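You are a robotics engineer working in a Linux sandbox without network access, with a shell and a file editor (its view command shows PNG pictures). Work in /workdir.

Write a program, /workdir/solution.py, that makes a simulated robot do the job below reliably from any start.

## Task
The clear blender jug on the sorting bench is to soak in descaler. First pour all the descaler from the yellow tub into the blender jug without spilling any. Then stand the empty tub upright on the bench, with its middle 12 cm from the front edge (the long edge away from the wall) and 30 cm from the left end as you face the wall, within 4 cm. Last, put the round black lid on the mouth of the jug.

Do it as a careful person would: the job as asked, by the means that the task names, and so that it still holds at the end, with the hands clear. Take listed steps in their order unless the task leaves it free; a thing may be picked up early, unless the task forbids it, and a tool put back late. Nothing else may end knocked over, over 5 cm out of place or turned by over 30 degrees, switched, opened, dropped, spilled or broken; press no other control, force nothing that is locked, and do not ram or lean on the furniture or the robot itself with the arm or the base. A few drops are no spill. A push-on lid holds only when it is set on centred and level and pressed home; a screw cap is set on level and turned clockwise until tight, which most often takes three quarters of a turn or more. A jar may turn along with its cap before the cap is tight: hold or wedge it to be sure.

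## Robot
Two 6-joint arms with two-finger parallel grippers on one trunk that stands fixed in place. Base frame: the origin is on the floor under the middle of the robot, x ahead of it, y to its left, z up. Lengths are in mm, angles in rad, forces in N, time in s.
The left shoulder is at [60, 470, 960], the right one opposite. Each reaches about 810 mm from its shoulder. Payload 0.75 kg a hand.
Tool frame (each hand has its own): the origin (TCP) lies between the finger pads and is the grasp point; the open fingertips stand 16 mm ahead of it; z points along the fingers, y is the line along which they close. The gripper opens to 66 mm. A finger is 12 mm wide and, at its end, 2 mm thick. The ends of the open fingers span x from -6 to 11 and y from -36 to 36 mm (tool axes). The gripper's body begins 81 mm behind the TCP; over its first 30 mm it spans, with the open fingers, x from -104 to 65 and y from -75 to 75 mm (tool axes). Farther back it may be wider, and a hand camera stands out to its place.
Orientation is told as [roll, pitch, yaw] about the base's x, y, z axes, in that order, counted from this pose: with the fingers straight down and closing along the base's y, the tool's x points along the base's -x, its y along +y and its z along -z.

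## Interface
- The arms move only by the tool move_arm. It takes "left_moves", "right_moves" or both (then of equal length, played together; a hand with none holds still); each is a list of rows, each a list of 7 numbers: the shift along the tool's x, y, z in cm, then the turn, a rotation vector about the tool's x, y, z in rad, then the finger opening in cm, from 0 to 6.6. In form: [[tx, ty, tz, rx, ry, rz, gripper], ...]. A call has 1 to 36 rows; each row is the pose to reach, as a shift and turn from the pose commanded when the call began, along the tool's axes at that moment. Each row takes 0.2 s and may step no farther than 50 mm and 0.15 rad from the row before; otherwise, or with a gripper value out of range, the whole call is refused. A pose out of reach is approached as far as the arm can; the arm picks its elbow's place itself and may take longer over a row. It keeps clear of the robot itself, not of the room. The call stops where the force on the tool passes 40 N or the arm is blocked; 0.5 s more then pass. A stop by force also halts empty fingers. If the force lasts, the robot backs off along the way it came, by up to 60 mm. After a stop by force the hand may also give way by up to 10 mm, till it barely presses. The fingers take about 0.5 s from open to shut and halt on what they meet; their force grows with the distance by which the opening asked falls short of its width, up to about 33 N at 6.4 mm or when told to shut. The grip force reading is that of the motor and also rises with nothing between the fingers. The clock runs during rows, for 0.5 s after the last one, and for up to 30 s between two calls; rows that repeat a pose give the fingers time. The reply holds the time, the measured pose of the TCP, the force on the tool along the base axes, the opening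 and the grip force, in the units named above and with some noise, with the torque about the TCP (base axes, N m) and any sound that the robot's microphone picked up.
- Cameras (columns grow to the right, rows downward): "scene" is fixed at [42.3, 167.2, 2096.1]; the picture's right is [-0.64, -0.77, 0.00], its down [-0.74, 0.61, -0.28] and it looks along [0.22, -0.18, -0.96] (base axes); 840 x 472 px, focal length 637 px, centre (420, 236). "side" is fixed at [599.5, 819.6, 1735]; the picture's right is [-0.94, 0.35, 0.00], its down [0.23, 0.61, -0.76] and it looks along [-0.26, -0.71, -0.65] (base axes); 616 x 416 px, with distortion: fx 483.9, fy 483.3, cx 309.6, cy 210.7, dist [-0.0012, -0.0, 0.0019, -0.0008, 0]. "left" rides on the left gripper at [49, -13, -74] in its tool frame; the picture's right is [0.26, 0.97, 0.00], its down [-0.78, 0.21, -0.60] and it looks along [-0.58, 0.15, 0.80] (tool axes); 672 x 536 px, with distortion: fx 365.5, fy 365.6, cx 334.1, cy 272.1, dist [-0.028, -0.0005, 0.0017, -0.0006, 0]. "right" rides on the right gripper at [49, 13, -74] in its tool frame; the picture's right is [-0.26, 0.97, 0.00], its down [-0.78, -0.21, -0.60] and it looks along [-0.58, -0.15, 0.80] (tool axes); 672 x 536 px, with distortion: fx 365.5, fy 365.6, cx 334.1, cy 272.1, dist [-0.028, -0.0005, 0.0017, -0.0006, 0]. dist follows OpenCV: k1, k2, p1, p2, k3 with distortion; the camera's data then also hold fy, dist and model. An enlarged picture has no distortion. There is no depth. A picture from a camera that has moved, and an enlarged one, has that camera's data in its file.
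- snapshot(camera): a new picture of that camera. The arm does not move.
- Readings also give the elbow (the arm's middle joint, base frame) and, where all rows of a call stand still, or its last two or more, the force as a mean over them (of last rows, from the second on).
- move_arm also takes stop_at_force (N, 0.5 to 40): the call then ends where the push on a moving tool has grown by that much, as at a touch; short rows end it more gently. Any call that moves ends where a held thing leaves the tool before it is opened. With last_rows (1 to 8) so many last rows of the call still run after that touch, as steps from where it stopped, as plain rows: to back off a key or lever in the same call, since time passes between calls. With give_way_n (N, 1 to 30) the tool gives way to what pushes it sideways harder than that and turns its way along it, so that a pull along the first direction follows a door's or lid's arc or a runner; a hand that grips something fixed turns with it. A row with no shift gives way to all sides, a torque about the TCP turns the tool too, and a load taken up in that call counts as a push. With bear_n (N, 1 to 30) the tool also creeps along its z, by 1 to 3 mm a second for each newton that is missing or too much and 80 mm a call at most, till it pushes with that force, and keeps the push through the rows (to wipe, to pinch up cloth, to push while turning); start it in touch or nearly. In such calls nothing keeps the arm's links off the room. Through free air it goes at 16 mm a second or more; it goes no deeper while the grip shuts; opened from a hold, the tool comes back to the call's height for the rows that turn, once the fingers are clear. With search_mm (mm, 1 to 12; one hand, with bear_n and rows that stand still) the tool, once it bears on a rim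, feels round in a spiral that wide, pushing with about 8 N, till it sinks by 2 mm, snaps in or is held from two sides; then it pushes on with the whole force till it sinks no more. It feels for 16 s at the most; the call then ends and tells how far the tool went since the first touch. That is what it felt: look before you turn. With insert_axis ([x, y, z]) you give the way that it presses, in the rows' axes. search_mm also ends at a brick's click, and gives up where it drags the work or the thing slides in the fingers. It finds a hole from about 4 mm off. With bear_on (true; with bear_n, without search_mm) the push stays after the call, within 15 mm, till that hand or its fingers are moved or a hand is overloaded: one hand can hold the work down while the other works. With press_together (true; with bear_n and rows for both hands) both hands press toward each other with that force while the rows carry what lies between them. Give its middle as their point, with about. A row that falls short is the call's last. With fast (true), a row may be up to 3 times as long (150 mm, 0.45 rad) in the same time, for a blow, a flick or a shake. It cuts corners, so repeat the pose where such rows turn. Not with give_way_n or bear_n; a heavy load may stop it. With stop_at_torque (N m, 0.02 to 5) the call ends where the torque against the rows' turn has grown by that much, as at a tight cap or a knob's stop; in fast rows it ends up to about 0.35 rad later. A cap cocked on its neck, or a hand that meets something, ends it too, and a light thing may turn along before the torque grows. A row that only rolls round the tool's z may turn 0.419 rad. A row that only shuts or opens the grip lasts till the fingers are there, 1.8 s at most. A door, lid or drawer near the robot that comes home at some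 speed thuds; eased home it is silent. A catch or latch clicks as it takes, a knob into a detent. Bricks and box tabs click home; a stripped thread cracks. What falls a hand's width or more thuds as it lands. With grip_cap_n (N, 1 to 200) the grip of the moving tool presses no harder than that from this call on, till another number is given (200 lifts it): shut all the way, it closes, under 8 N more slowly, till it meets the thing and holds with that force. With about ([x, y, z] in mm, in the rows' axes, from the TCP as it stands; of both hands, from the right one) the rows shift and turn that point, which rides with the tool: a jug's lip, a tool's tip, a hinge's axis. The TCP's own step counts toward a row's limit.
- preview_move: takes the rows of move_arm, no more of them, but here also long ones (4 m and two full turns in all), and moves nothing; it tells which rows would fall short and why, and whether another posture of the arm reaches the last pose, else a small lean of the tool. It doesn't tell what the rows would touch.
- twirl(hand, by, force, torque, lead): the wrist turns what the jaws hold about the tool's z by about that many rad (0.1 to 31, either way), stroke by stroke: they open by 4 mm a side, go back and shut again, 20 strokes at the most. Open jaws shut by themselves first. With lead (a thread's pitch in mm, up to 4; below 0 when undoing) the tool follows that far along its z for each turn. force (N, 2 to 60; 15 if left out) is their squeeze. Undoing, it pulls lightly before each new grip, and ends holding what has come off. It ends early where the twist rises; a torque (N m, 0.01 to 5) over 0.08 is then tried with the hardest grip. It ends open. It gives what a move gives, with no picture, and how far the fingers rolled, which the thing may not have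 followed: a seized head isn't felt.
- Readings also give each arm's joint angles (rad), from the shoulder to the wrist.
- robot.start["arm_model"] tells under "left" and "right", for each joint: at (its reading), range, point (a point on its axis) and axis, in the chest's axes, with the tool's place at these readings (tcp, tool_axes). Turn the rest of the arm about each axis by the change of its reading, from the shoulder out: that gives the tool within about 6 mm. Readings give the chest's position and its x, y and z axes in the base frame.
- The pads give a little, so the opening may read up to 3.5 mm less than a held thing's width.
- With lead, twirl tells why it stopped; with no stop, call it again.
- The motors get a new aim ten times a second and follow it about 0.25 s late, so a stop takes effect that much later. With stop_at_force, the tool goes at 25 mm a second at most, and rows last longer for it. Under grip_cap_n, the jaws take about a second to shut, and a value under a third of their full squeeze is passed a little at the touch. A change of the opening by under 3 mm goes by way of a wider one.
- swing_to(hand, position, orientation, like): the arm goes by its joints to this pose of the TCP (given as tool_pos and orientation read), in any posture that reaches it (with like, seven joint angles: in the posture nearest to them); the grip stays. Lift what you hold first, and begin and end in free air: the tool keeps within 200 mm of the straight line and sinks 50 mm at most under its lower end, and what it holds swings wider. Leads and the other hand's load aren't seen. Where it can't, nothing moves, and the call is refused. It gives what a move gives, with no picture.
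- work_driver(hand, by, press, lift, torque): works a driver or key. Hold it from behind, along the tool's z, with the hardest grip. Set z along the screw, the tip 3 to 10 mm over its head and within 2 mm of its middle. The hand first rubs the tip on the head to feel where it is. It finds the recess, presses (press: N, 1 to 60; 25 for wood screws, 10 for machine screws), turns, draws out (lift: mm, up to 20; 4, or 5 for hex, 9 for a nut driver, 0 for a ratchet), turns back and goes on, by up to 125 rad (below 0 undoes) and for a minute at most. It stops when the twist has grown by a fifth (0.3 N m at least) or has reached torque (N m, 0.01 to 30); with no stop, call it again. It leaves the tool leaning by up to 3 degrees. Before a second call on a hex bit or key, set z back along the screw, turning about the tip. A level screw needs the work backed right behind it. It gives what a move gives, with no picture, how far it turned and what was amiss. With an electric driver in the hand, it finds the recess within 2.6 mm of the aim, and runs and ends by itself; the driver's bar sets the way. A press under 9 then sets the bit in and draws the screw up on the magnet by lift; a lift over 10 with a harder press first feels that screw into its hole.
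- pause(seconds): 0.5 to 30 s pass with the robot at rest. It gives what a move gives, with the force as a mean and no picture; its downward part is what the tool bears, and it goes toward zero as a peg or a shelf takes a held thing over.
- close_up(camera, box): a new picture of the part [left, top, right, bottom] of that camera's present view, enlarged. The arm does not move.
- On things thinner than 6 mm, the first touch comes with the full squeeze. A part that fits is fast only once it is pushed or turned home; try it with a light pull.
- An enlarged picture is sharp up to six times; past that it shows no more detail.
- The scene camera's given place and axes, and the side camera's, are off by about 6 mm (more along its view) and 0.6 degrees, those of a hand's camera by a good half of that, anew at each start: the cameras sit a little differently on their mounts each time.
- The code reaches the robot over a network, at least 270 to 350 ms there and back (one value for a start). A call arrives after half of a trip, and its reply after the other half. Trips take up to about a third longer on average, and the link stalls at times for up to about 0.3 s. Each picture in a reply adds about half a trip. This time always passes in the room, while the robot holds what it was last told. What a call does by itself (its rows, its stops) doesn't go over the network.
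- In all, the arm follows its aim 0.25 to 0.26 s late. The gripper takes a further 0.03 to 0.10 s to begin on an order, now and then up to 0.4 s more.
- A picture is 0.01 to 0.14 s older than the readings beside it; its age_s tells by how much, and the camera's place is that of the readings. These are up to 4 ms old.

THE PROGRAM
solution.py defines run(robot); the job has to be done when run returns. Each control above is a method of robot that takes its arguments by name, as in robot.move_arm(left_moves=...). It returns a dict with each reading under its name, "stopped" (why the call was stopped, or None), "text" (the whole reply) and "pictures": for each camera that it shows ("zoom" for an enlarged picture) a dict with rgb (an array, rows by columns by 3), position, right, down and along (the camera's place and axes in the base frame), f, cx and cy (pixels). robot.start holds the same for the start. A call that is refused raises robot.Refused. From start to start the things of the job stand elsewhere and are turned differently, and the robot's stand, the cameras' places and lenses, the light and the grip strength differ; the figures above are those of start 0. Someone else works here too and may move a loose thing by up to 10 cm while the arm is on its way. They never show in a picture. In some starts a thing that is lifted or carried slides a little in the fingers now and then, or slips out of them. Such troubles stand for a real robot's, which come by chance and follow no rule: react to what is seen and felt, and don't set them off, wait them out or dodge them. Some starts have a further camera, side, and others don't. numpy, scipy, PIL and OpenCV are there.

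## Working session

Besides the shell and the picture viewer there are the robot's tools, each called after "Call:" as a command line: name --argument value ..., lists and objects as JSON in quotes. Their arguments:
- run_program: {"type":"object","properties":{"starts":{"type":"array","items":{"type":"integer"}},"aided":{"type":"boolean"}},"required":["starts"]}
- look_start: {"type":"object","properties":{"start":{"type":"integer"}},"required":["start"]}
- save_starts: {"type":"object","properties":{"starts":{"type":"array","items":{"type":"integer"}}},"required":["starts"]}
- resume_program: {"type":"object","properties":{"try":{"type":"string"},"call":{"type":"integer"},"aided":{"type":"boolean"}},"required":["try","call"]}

Start 0 reads:
time_s: 0.0
left_tool_pos: [300.5, 470.1, 1158.0]
left_orientation: [0.002, 0.007, 0.002]
left_wrist_force: [0.2, -0.4, 0.0]
left_moment: [-0.05, -0.01, -0.01]
left_gripper_width: 66.0
left_finger_force: 0.1
left_joint angles: [0.0, -0.337, 0.0, 1.585, -0.002, 1.901, 0.002]
left_elbow: [17.1, 470.0, 1262.9]
right_tool_pos: [300.4, -470.0, 1158.6]
right_orientation: [0.002, 0.005, 0.003]
right_wrist_force: [-0.4, 0.7, 0.2]
right_moment: [-0.01, -0.07, -0.01]
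right_gripper_width: 66.0
right_finger_force: 0.1
right_joint angles: [-0.002, -0.337, 0.0, 1.583, 0.003, 1.901, -0.005]
right_elbow: [17.0, -470.1, 1262.8]
chest position: [0.2, -0.0, 959.9]
chest axes: [[1.0, 0.0, 0.0], [0.0, 1.0, 0.0], [0.0, 0.0, 1.0]]
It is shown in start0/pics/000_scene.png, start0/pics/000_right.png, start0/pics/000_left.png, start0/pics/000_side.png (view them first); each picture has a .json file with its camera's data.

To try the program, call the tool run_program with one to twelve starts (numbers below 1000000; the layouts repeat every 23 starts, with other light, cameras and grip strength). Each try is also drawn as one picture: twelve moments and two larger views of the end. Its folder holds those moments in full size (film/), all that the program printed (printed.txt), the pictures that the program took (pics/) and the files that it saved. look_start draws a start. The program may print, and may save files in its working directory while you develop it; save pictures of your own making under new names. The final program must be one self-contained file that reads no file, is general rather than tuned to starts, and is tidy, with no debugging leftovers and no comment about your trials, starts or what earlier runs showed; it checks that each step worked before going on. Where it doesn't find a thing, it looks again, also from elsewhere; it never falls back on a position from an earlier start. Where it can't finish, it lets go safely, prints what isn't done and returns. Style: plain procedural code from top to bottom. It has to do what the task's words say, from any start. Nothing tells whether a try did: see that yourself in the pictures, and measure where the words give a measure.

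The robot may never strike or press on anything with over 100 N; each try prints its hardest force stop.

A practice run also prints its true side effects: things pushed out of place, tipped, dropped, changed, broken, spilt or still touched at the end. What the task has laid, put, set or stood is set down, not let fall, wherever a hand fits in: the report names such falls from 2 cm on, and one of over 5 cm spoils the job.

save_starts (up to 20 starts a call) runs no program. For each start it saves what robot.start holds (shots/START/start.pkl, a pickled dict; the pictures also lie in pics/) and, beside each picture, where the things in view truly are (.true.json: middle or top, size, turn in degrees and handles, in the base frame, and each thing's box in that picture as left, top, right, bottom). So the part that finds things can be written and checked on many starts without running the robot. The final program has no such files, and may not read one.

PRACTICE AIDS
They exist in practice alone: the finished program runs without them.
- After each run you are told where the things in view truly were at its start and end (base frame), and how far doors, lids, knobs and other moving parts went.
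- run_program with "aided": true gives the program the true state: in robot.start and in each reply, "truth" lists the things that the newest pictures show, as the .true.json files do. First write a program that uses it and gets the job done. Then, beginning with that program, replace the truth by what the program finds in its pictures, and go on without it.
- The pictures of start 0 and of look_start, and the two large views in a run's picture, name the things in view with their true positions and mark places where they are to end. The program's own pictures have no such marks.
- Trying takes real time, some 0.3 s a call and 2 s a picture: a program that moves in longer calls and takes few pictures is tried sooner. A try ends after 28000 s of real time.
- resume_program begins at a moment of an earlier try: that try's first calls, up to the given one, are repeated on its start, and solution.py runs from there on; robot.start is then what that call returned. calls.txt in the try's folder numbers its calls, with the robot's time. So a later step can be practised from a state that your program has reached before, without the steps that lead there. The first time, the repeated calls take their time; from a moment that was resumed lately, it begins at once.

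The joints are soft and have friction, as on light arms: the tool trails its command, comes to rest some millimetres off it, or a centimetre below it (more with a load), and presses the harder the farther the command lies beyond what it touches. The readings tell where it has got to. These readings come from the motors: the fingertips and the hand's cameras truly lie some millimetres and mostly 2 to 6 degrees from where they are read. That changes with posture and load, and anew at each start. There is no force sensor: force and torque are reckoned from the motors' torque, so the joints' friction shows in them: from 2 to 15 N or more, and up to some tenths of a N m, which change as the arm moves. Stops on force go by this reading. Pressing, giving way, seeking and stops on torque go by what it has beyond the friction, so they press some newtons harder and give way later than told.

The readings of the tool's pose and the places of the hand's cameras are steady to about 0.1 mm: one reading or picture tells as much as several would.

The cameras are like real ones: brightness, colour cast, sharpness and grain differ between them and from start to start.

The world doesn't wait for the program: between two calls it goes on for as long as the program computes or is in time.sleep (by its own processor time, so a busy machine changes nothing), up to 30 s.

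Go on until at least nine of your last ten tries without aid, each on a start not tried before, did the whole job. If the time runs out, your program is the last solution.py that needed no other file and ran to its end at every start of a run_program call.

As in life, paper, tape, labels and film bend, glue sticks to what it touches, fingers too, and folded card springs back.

```bash
cd /workdir; ls -laR . | head -50; nproc; python3 -V; cat start0/pics/*.json
```

```text
.:
total 16
drwxr-xr-x  4 agent agent 4096 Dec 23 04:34 .
drwxr-xr-x 22 root  root  4096 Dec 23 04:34 ..
drwxr-xr-x  2 agent agent 4096 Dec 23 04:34 pics
drwxr-xr-x  3 agent agent 4096 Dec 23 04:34 start0

./pics:
total 8
drwxr-xr-x 2 agent agent 4096 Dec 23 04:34 .
drwxr-xr-x 4 agent agent 4096 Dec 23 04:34 ..

./start0:
total 12
drwxr-xr-x 3 agent agent 4096 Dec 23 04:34 .
drwxr-xr-x 4 agent agent 4096 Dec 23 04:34 ..
drwxr-xr-x 2 agent agent 4096 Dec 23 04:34 pics

./start0/pics:
total 1836
drwxr-xr-x 2 agent agent   4096 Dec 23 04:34 .
drwxr-xr-x 3 agent agent   4096 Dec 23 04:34 ..
-rw-r--r-- 1 agent agent    273 Jan  1  1970 000_left.json
-rw-r--r-- 1 agent agent 451806 Jan  1  1970 000_left.png
-rw-r--r-- 1 agent agent    276 Jan  1  1970 000_right.json
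-rw-r--r-- 1 agent agent 383201 Jan  1  1970 000_right.png
-rw-r--r-- 1 agent agent    194 Jan  1  1970 000_scene.json
-rw-r--r-- 1 agent agent 608335 Jan  1  1970 000_scene.png
-rw-r--r-- 1 agent agent    273 Jan  1  1970 000_side.json
-rw-r--r-- 1 agent agent 401493 Jan  1  1970 000_side.png
2
Python 3.13.15
{"position": [252.4, 457.1, 1231.5], "right": [-0.2584, 0.966, 0.0024], "down": [0.7795, 0.207, 0.5913], "along": [0.5707, 0.1547, -0.8065], "f": 365.5, "cx": 334.1, "cy": 272.1, "fy": 365.6, "dist": [-0.028, -0.0005, 0.0017, -0.0006, 0], "model": "radial", "age_s": 0.035}{"position": [252.8, -457.5, 1232.5], "right": [0.2529, 0.9675, 0.0007], "down": [0.7796, -0.2043, 0.5921], "along": [0.573, -0.1492, -0.8059], "f": 365.5, "cx": 334.1, "cy": 272.1, "fy": 365.6, "dist": [-0.028, -0.0005, 0.0017, -0.0006, 0], "model": "radial", "age_s": 0.019}{"position": [42.3, 167.2, 2096.1], "right": [-0.6413, -0.7673, 0.0], "down": [-0.7358, 0.615, -0.2835], "along": [0.2175, -0.1818, -0.959], "f": 636.8, "cx": 420.0, "cy": 236.0, "age_s": 0.043}{"position": [599.5, 819.6, 1735.0], "right": [-0.9373, 0.3486, 0.0], "down": [0.2275, 0.6118, -0.7576], "along": [-0.2641, -0.7101, -0.6527], "f": 483.9, "cx": 309.6, "cy": 210.7, "fy": 483.3, "dist": [-0.0012, -0.0, 0.0019, -0.0008, 0], "model": "radial", "age_s": 0.048}
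```

View /workdir/start0/pics/000_scene.png

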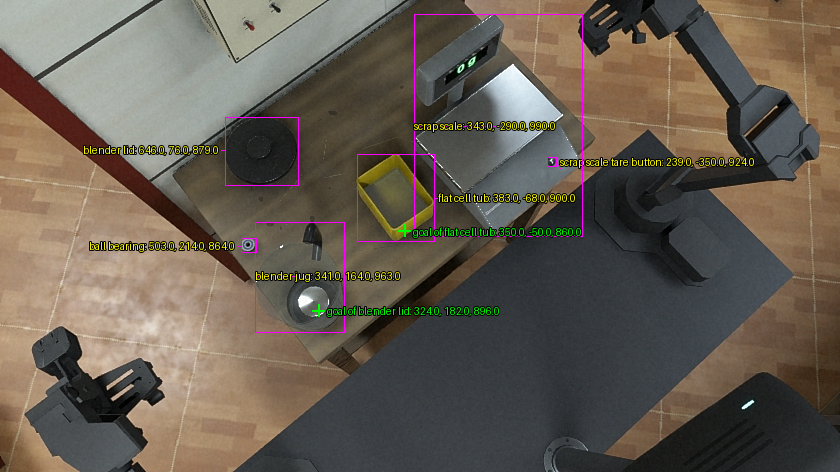

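View /workdir/start0/pics/000_side.png

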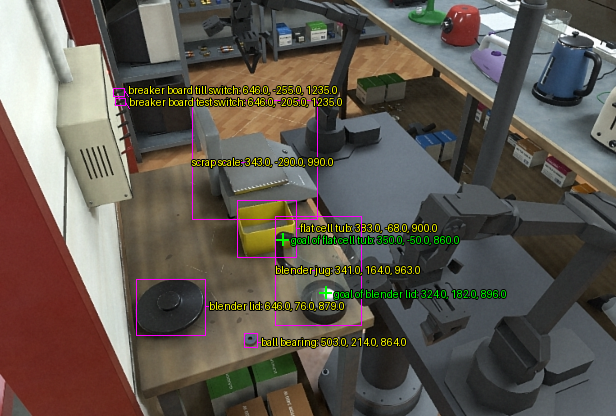

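View /workdir/start0/pics/000_left.png

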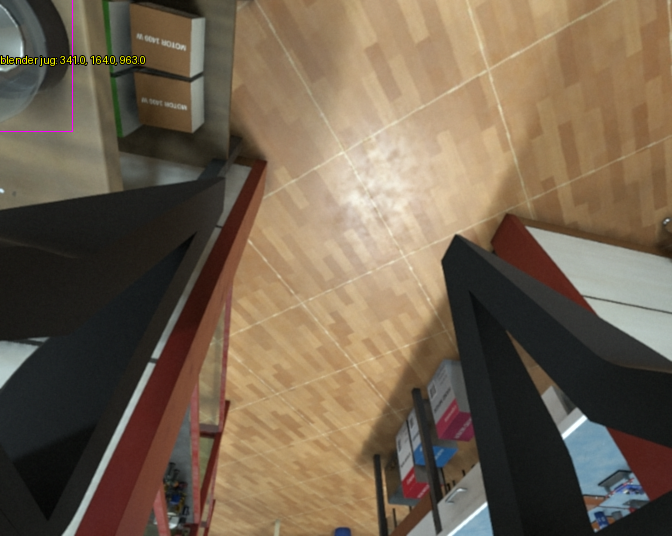

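View /workdir/start0/pics/000_right.png

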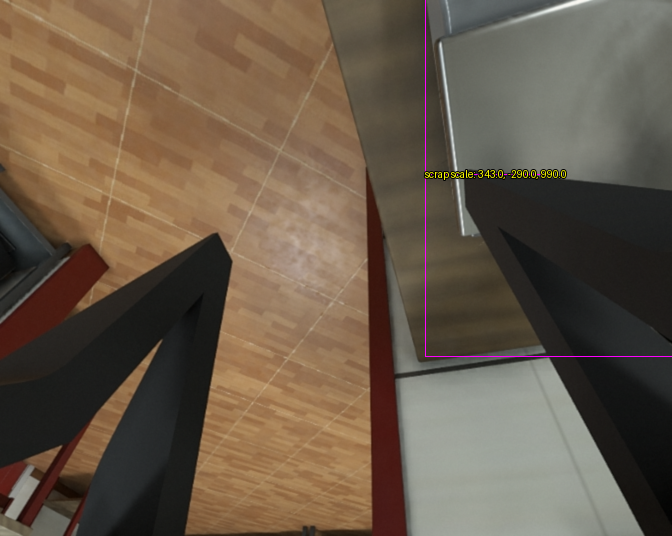

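Call:
save_starts --starts '[0,1,2,3,4,5,6,7,8,9,10,11,12,13,14,15,16,17,18,19]'

```text
shots/0: start.pkl, pics/000_scene.true.json, pics/000_right.true.json, pics/000_left.true.json, pics/000_side.true.json
shots/1: start.pkl, pics/000_scene.true.json, pics/000_right.true.json, pics/000_left.true.json, pics/000_side.true.json
shots/2: start.pkl, pics/000_scene.true.json, pics/000_right.true.json, pics/000_left.true.json, pics/000_side.true.json
shots/3: start.pkl, pics/000_scene.true.json, pics/000_right.true.json, pics/000_left.true.json, pics/000_side.true.json
shots/4: start.pkl, pics/000_scene.true.json, pics/000_right.true.json, pics/000_left.true.json, pics/000_side.true.json
shots/5: start.pkl, pics/000_scene.true.json, pics/000_right.true.json, pics/000_left.true.json, pics/000_side.true.json
shots/6: start.pkl, pics/000_scene.true.json, pics/000_right.true.json, pics/000_left.true.json, pics/000_side.true.json
shots/7: start.pkl, pics/000_scene.true.json, pics/000_right.true.json, pics/000_left.true.json, pics/000_side.true.json
shots/8: start.pkl, pics/000_scene.true.json, pics/000_right.true.json, pics/000_left.true.json, pics/000_side.true.json
shots/9: start.pkl, pics/000_scene.true.json, pics/000_right.true.json, pics/000_left.true.json, pics/000_side.true.json
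shots/10: start.pkl, pics/000_scene.true.json, pics/000_right.true.json, pics/000_left.true.json, pics/000_side.true.json
shots/11: start.pkl, pics/000_scene.true.json, pics/000_right.true.json, pics/000_left.true.json, pics/000_side.true.json
shots/12: start.pkl, pics/000_scene.true.json, pics/000_right.true.json, pics/000_left.true.json, pics/000_side.true.json
shots/13: start.pkl, pics/000_scene.true.json, pics/000_right.true.json, pics/000_left.true.json, pics/000_side.true.json
shots/14: start.pkl, pics/000_scene.true.json, pics/000_right.true.json, pics/000_left.true.json, pics/000_side.true.json
shots/15: start.pkl, pics/000_scene.true.json, pics/000_right.true.json, pics/000_left.true.json, pics/000_side.true.json
shots/16: start.pkl, pics/000_scene.true.json, pics/000_right.true.json, pics/000_left.true.json, pics/000_side.true.json
shots/17: start.pkl, pics/000_scene.true.json, pics/000_right.true.json, pics/000_left.true.json, pics/000_side.true.json
shots/18: start.pkl, pics/000_scene.true.json, pics/000_right.true.json, pics/000_left.true.json, pics/000_side.true.json
shots/19: start.pkl, pics/000_scene.true.json, pics/000_right.true.json, pics/000_left.true.json, pics/000_side.true.json
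```

Call:
save_starts --starts '[20,21,22,23,24,25,26,27,28,29,30,31,32,33,34,35,36,37,38,39]'

```text
shots/20: start.pkl, pics/000_scene.true.json, pics/000_right.true.json, pics/000_left.true.json, pics/000_side.true.json
shots/21: start.pkl, pics/000_scene.true.json, pics/000_right.true.json, pics/000_left.true.json, pics/000_side.true.json
shots/22: start.pkl, pics/000_scene.true.json, pics/000_right.true.json, pics/000_left.true.json, pics/000_side.true.json
shots/23: start.pkl, pics/000_scene.true.json, pics/000_right.true.json, pics/000_left.true.json, pics/000_side.true.json
shots/24: start.pkl, pics/000_scene.true.json, pics/000_right.true.json, pics/000_left.true.json, pics/000_side.true.json
shots/25: start.pkl, pics/000_scene.true.json, pics/000_right.true.json, pics/000_left.true.json, pics/000_side.true.json
shots/26: start.pkl, pics/000_scene.true.json, pics/000_right.true.json, pics/000_left.true.json, pics/000_side.true.json
shots/27: start.pkl, pics/000_scene.true.json, pics/000_right.true.json, pics/000_left.true.json, pics/000_side.true.json
shots/28: start.pkl, pics/000_scene.true.json, pics/000_right.true.json, pics/000_left.true.json, pics/000_side.true.json
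shots/29: start.pkl, pics/000_scene.true.json, pics/000_right.true.json, pics/000_left.true.json, pics/000_side.true.json
shots/30: start.pkl, pics/000_scene.true.json, pics/000_right.true.json, pics/000_left.true.json, pics/000_side.true.json
shots/31: start.pkl, pics/000_scene.true.json, pics/000_right.true.json, pics/000_left.true.json, pics/000_side.true.json
shots/32: start.pkl, pics/000_scene.true.json, pics/000_right.true.json, pics/000_left.true.json, pics/000_side.true.json
shots/33: start.pkl, pics/000_scene.true.json, pics/000_right.true.json, pics/000_left.true.json, pics/000_side.true.json
shots/34: start.pkl, pics/000_scene.true.json, pics/000_right.true.json, pics/000_left.true.json, pics/000_side.true.json
shots/35: start.pkl, pics/000_scene.true.json, pics/000_right.true.json, pics/000_left.true.json, pics/000_side.true.json
shots/36: start.pkl, pics/000_scene.true.json, pics/000_right.true.json, pics/000_left.true.json, pics/000_side.true.json
shots/37: start.pkl, pics/000_scene.true.json, pics/000_right.true.json, pics/000_left.true.json, pics/000_side.true.json
shots/38: start.pkl, pics/000_scene.true.json, pics/000_right.true.json, pics/000_left.true.json, pics/000_side.true.json
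shots/39: start.pkl, pics/000_scene.true.json, pics/000_right.true.json, pics/000_left.true.json, pics/000_side.true.json
```

```bash
cd /workdir; ls -la shots/0 shots/0/pics; for c in scene side left right; do echo; cat shots/0/pics/000_$c.true.json; done; echo; python3 -c "
import pickle
d=pickle.load(open('shots/0/start.pkl','rb'))
for k,v in d.items():
    if k=='pictures':
        for c,p in v.items(): print(c,{a:(b.shape if a=='rgb' else b) for a,b in p.items()})
    else: print(k,':',v)
"; pip list 2>/dev/null
```

```text
shots/0:
total 4044
drwxr-xr-x  3 agent agent    4096 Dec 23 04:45 .
drwxr-xr-x 42 agent agent    4096 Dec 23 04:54 ..
drwxr-xr-x  2 agent agent    4096 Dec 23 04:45 pics
-rw-r--r--  1 agent agent 4124746 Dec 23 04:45 start.pkl

shots/0/pics:
total 1916
drwxr-xr-x 2 agent agent   4096 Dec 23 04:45 .
drwxr-xr-x 3 agent agent   4096 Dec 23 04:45 ..
-rw-r--r-- 1 agent agent    273 Jan  1  1970 000_left.json
-rw-r--r-- 1 agent agent 477297 Jan  1  1970 000_left.png
-rw-r--r-- 1 agent agent   1588 Jan  1  1970 000_left.true.json
-rw-r--r-- 1 agent agent    276 Jan  1  1970 000_right.json
-rw-r--r-- 1 agent agent 407991 Jan  1  1970 000_right.png
-rw-r--r-- 1 agent agent   1590 Jan  1  1970 000_right.true.json
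-rw-r--r-- 1 agent agent    194 Jan  1  1970 000_scene.json
-rw-r--r-- 1 agent agent 629604 Jan  1  1970 000_scene.png
-rw-r--r-- 1 agent agent   1734 Jan  1  1970 000_scene.true.json
-rw-r--r-- 1 agent agent    273 Jan  1  1970 000_side.json
-rw-r--r-- 1 agent agent 400800 Jan  1  1970 000_side.png
-rw-r--r-- 1 agent agent   1761 Jan  1  1970 000_side.true.json

{"time_s": 0.0, "things": [{"name": "flat cell tub", "centre": [383.0, -68.0, 900.0], "size": [130.0, 100.0, 80.0], "yaw": -4.0, "tilt": 0, "foot_top_z": [860.0, 940.0], "box": [357, 154, 434, 241]}, {"name": "blender jug", "centre": [341.0, 164.0, 963.0], "size": [190.0, 136.0, 205.0], "yaw": -47.0, "tilt": 0, "foot_top_z": [860.0, 1065.0], "handles": [[398.0, 103.0, 987.0]], "box": [255, 222, 344, 332]}, {"name": "sorting bench", "top": [480.0, -120.0, 860.0], "size": [700.0, 460.0], "yaw": -90.0}, {"name": "blender lid", "centre": [646.0, 76.0, 879.0], "size": [148.0, 144.0, 39.0], "yaw": -120.0, "tilt": 0, "foot_top_z": [860.0, 899.0], "handles": [[646.0, 76.0, 893.0]], "box": [225, 117, 298, 185]}, {"name": "scrap scale tare button", "centre": [239.0, -350.0, 924.0], "handles": [[239.0, -350.0, 926.0]], "moves": "slides", "axis": [0.51, 0.0, -0.86], "now": -0.0, "shut_open": [0.0, 2.0], "box": [547, 157, 556, 166]}, {"name": "scrap scale", "centre": [343.0, -290.0, 990.0], "size": [260.0, 280.0, 260.0], "yaw": -90.0, "tilt": 0, "foot_top_z": [860.0, 1120.0], "box": [414, 14, 582, 236]}, {"name": "breaker board till switch", "centre": [646.0, -255.0, 1235.0], "handles": [[641.0, -255.0, 1237.0]], "moves": "turns", "axis": [0.0, 1.0, 0.0], "pivot": [660.0, -255.0, 1230.0], "now": 44.0, "shut_open": [0.0, 44.0]}, {"name": "ball bearing", "centre": [503.0, 214.0, 864.0], "size": [27.0, 27.0, 9.0], "yaw": -6.0,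 "tilt": 0, "foot_top_z": [860.0, 869.0], "box": [241, 238, 256, 252]}, {"name": "breaker board test switch", "centre": [646.0, -205.0, 1235.0], "handles": [[641.0, -205.0, 1237.0]], "moves": "turns", "axis": [0.0, 1.0, 0.0], "pivot": [660.0, -205.0, 1230.0], "now": 44.0, "shut_open": [0.0, 44.0]}]}
{"time_s": 0.0, "things": [{"name": "flat cell tub", "centre": [383.0, -68.0, 900.0], "size": [130.0, 100.0, 80.0], "yaw": -4.0, "tilt": 0, "foot_top_z": [860.0, 940.0], "box": [237, 200, 296, 257]}, {"name": "blender jug", "centre": [341.0, 164.0, 963.0], "size": [190.0, 136.0, 205.0], "yaw": -47.0, "tilt": 0, "foot_top_z": [860.0, 1065.0], "handles": [[398.0, 103.0, 987.0]], "box": [275, 216, 361, 325]}, {"name": "sorting bench", "top": [480.0, -120.0, 860.0], "size": [700.0, 460.0], "yaw": -90.0}, {"name": "blender lid", "centre": [646.0, 76.0, 879.0], "size": [148.0, 144.0, 39.0], "yaw": -120.0, "tilt": 0, "foot_top_z": [860.0, 899.0], "handles": [[646.0, 76.0, 893.0]], "box": [136, 279, 205, 335]}, {"name": "scrap scale tare button", "centre": [239.0, -350.0, 924.0], "handles": [[239.0, -350.0, 926.0]], "moves": "slides", "axis": [0.51, 0.0, -0.86], "now": -0.0, "shut_open": [0.0, 2.0]}, {"name": "scrap scale", "centre": [343.0, -290.0, 990.0], "size": [260.0, 280.0, 260.0], "yaw": -90.0, "tilt": 0, "foot_top_z": [860.0, 1120.0], "box": [192, 100, 317, 219]}, {"name": "breaker board till switch", "centre": [646.0, -255.0, 1235.0], "handles": [[641.0, -255.0, 1237.0]], "moves": "turns", "axis": [0.0, 1.0, 0.0], "pivot": [660.0, -255.0, 1230.0], "now": 44.0, "shut_open": [0.0, 44.0], "box": [113, 88, 124, 96]}, {"name": "ball bearing", "centre": [503.0, 214.0, 864.0], "size": [27.0, 27.0, 9.0], "yaw": -6.0, "tilt": 0, "foot_top_z": [860.0, 869.0], "box": [244, 333, 257, 347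]}, {"name": "breaker board test switch", "centre": [646.0, -205.0, 1235.0], "handles": [[641.0, -205.0, 1237.0]], "moves": "turns", "axis": [0.0, 1.0, 0.0], "pivot": [660.0, -205.0, 1230.0], "now": 44.0, "shut_open": [0.0, 44.0], "box": [115, 98, 125, 105]}]}
{"time_s": 0.0, "things": [{"name": "flat cell tub", "centre": [383.0, -68.0, 900.0], "size": [130.0, 100.0, 80.0], "yaw": -4.0, "tilt": 0, "foot_top_z": [860.0, 940.0]}, {"name": "blender jug", "centre": [341.0, 164.0, 963.0], "size": [190.0, 136.0, 205.0], "yaw": -47.0, "tilt": 0, "foot_top_z": [860.0, 1065.0], "handles": [[398.0, 103.0, 987.0]], "box": [-15, -6, 72, 131]}, {"name": "sorting bench", "top": [480.0, -120.0, 860.0], "size": [700.0, 460.0], "yaw": -90.0}, {"name": "blender lid", "centre": [646.0, 76.0, 879.0], "size": [148.0, 144.0, 39.0], "yaw": -120.0, "tilt": 0, "foot_top_z": [860.0, 899.0], "handles": [[646.0, 76.0, 893.0]]}, {"name": "scrap scale tare button", "centre": [239.0, -350.0, 924.0], "handles": [[239.0, -350.0, 926.0]], "moves": "slides", "axis": [0.51, 0.0, -0.86], "now": -0.0, "shut_open": [0.0, 2.0]}, {"name": "scrap scale", "centre": [343.0, -290.0, 990.0], "size": [260.0, 280.0, 260.0], "yaw": -90.0, "tilt": 0, "foot_top_z": [860.0, 1120.0]}, {"name": "breaker board till switch", "centre": [646.0, -255.0, 1235.0], "handles": [[641.0, -255.0, 1237.0]], "moves": "turns", "axis": [0.0, 1.0, 0.0], "pivot": [660.0, -255.0, 1230.0], "now": 44.0, "shut_open": [0.0, 44.0]}, {"name": "ball bearing", "centre": [503.0, 214.0, 864.0], "size": [27.0, 27.0, 9.0], "yaw": -6.0, "tilt": 0, "foot_top_z": [860.0, 869.0]}, {"name": "breaker board test switch", "centre": [646.0, -205.0, 1235.0], "handles": [[641.0, -205.0, 1237.0]], "moves": "turns", "axis": [0.0, 1.0, 0.0], "pivot": [660.0, -205.0, 1230.0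], "now": 44.0, "shut_open": [0.0, 44.0]}]}
{"time_s": 0.0, "things": [{"name": "flat cell tub", "centre": [383.0, -68.0, 900.0], "size": [130.0, 100.0, 80.0], "yaw": -4.0, "tilt": 0, "foot_top_z": [860.0, 940.0]}, {"name": "blender jug", "centre": [341.0, 164.0, 963.0], "size": [190.0, 136.0, 205.0], "yaw": -47.0, "tilt": 0, "foot_top_z": [860.0, 1065.0], "handles": [[398.0, 103.0, 987.0]]}, {"name": "sorting bench", "top": [480.0, -120.0, 860.0], "size": [700.0, 460.0], "yaw": -90.0}, {"name": "blender lid", "centre": [646.0, 76.0, 879.0], "size": [148.0, 144.0, 39.0], "yaw": -120.0, "tilt": 0, "foot_top_z": [860.0, 899.0], "handles": [[646.0, 76.0, 893.0]]}, {"name": "scrap scale tare button", "centre": [239.0, -350.0, 924.0], "handles": [[239.0, -350.0, 926.0]], "moves": "slides", "axis": [0.51, 0.0, -0.86], "now": -0.0, "shut_open": [0.0, 2.0]}, {"name": "scrap scale", "centre": [343.0, -290.0, 990.0], "size": [260.0, 280.0, 260.0], "yaw": -90.0, "tilt": 0, "foot_top_z": [860.0, 1120.0], "box": [425, -10, 684, 356]}, {"name": "breaker board till switch", "centre": [646.0, -255.0, 1235.0], "handles": [[641.0, -255.0, 1237.0]], "moves": "turns", "axis": [0.0, 1.0, 0.0], "pivot": [660.0, -255.0, 1230.0], "now": 44.0, "shut_open": [0.0, 44.0]}, {"name": "ball bearing", "centre": [503.0, 214.0, 864.0], "size": [27.0, 27.0, 9.0], "yaw": -6.0, "tilt": 0, "foot_top_z": [860.0, 869.0]}, {"name": "breaker board test switch", "centre": [646.0, -205.0, 1235.0], "handles": [[641.0, -205.0, 1237.0]], "moves": "turns", "axis": [0.0, 1.0, 0.0], "pivot": [660.0, -205.0, 1230.0], "now": 44.0, "shut_open": [0.0, 44.0]}]}
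stopped : None
text : time_s: 0.0
left_tool_pos: [300.5, 470.1, 1158.0]
left_orientation: [0.002, 0.007, 0.002]
left_wrist_force: [0.2, -0.4, 0.0]
left_moment: [-0.05, -0.01, -0.01]
left_gripper_width: 66.0
left_finger_force: 0.1
left_joint angles: [0.0, -0.337, 0.0, 1.585, -0.002, 1.901, 0.002]
left_elbow: [17.1, 470.0, 1262.9]
right_tool_pos: [300.4, -470.0, 1158.6]
right_orientation: [0.002, 0.005, 0.003]
right_wrist_force: [-0.4, 0.7, 0.2]
right_moment: [-0.01, -0.07, -0.01]
right_gripper_width: 66.0
right_finger_force: 0.1
right_joint angles: [-0.002, -0.337, 0.0, 1.583, 0.003, 1.901, -0.005]
right_elbow: [17.0, -470.1, 1262.8]
chest position: [0.2, -0.0, 959.9]
chest axes: [[1.0, 0.0, 0.0], [0.0, 1.0, 0.0], [0.0, 0.0, 1.0]]
time_s : 0.0
left_tool_pos : [300.5, 470.1, 1158.0]
left_orientation : [0.002, 0.007, 0.002]
left_wrist_force : [0.2, -0.4, 0.0]
left_moment : [-0.05, -0.01, -0.01]
left_gripper_width : 66.0
left_finger_force : 0.1
left_joint angles : [0.0, -0.337, 0.0, 1.585, -0.002, 1.901, 0.002]
left_elbow : [17.1, 470.0, 1262.9]
right_tool_pos : [300.4, -470.0, 1158.6]
right_orientation : [0.002, 0.005, 0.003]
right_wrist_force : [-0.4, 0.7, 0.2]
right_moment : [-0.01, -0.07, -0.01]
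right_gripper_width : 66.0
right_finger_force : 0.1
right_joint angles : [-0.002, -0.337, 0.0, 1.583, 0.003, 1.901, -0.005]
right_elbow : [17.0, -470.1, 1262.8]
chest position : [0.2, -0.0, 959.9]
chest axes : [[1.0, 0.0, 0.0], [0.0, 1.0, 0.0], [0.0, 0.0, 1.0]]
scene {'position': array([  42.3,  167.2, 2096.1]), 'right': array([-0.6413, -0.7673,  0.    ]), 'down': array([-0.7358,  0.615 , -0.2835]), 'along': array([ 0.2175, -0.1818, -0.959 ]), 'f': 636.8, 'cx': 420.0, 'cy': 236.0, 'age_s': 0.043, 'rgb': (472, 840, 3)}
right {'position': array([ 252.8, -457.5, 1232.5]), 'right': array([2.529e-01, 9.675e-01, 7.000e-04]), 'down': array([ 0.7796, -0.2043,  0.5921]), 'along': array([ 0.573 , -0.1492, -0.8059]), 'f': 365.5, 'cx': 334.1, 'cy': 272.1, 'fy': 365.6, 'dist': array([-0.028 , -0.0005,  0.0017, -0.0006,  0.    ]), 'model': 'radial', 'age_s': 0.019, 'rgb': (536, 672, 3)}
left {'position': array([ 252.4,  457.1, 1231.5]), 'right': array([-0.2584,  0.966 ,  0.0024]), 'down': array([0.7795, 0.207 , 0.5913]), 'along': array([ 0.5707,  0.1547, -0.8065]), 'f': 365.5, 'cx': 334.1, 'cy': 272.1, 'fy': 365.6, 'dist': array([-0.028 , -0.0005,  0.0017, -0.0006,  0.    ]), 'model': 'radial', 'age_s': 0.035, 'rgb': (536, 672, 3)}
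side {'position': array([ 599.5,  819.6, 1735. ]), 'right': array([-0.9373,  0.3486,  0.    ]), 'down': array([ 0.2275,  0.6118, -0.7576]), 'along': array([-0.2641, -0.7101, -0.6527]), 'f': 483.9, 'cx': 309.6, 'cy': 210.7, 'fy': 483.3, 'dist': array([-0.0012, -0.    ,  0.0019, -0.0008,  0.    ]), 'model': 'radial', 'age_s': 0.048, 'rgb': (416, 616, 3)}
arm_model : {'left': {'at': [0.00052, -0.33615, 0.0, 1.58511, -0.00087, 1.90031, 0.00175], 'range': [[-3.05433, 3.05433], [-1.81514, 1.22173], [0.0, 0.0], [0.03491, 3.10669], [-3.05433, 3.05433], [-1.8326, 2.19911], [-3.05433, 3.05433]], 'point': [[60.0, 470.0, -48.0], [60.0, 470.0, 0.0], [60.0, 470.0, 0.0], [17.3, 470.0, 302.9], [207.0, 469.9, 366.1], [301.9, 469.9, 397.8], [301.1, 469.9, 293.0]], 'axis': [[0.0, 0.0, -1.0], [0.0006, 1.0, 0.0], [0.0, 0.0, 0.0], [0.0006, 1.0, 0.0], [-0.9486, 0.0006, -0.3163], [0.0003, 1.0, 0.0009], [0.0077, -0.0009, 1.0]], 'slides': [False, False, False, False, False, False, False], 'tcp': [300.4, 470.0, 198.0], 'tool_axes': [[-1.0, -0.0022, 0.0069], [-0.0022, 1.0, 0.0009], [-0.0069, 0.0009, -1.0]]}, 'right': {'at': [-0.00175, -0.33685, 0.0, 1.58354, 0.00279, 1.90049, -0.00436], 'range': [[-3.05433, 3.05433], [-1.81514, 1.22173], [0.0, 0.0], [0.03491, 3.10669], [-3.05433, 3.05433], [-1.8326, 2.19911], [-3.05433, 3.05433]], 'point': [[60.0, -470.0, -48.1], [60.0, -470.0, 0.0], [60.0, -470.0, 0.0], [17.1, -469.9, 302.8], [206.6, -470.3, 366.5], [301.4, -470.4, 398.4], [300.9, -470.2, 293.6]], 'axis': [[0.0, 0.0, 1.0], [0.0018, 1.0, 0.0], [0.0, 0.0, 0.0], [0.0018, 1.0, 0.0], [0.9479, -0.0017, 0.3185], [0.0009, 1.0, 0.0026], [-0.0055, 0.0026, -1.0]], 'slides': [False, False, False, False, False, False, False], 'tcp': [300.4, -469.9, 198.6], 'tool_axes': [[-1.0, -0.0027, 0.0047], [-0.0027, 1.0,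 0.0026], [-0.0047, 0.0026, -1.0]]}}
```

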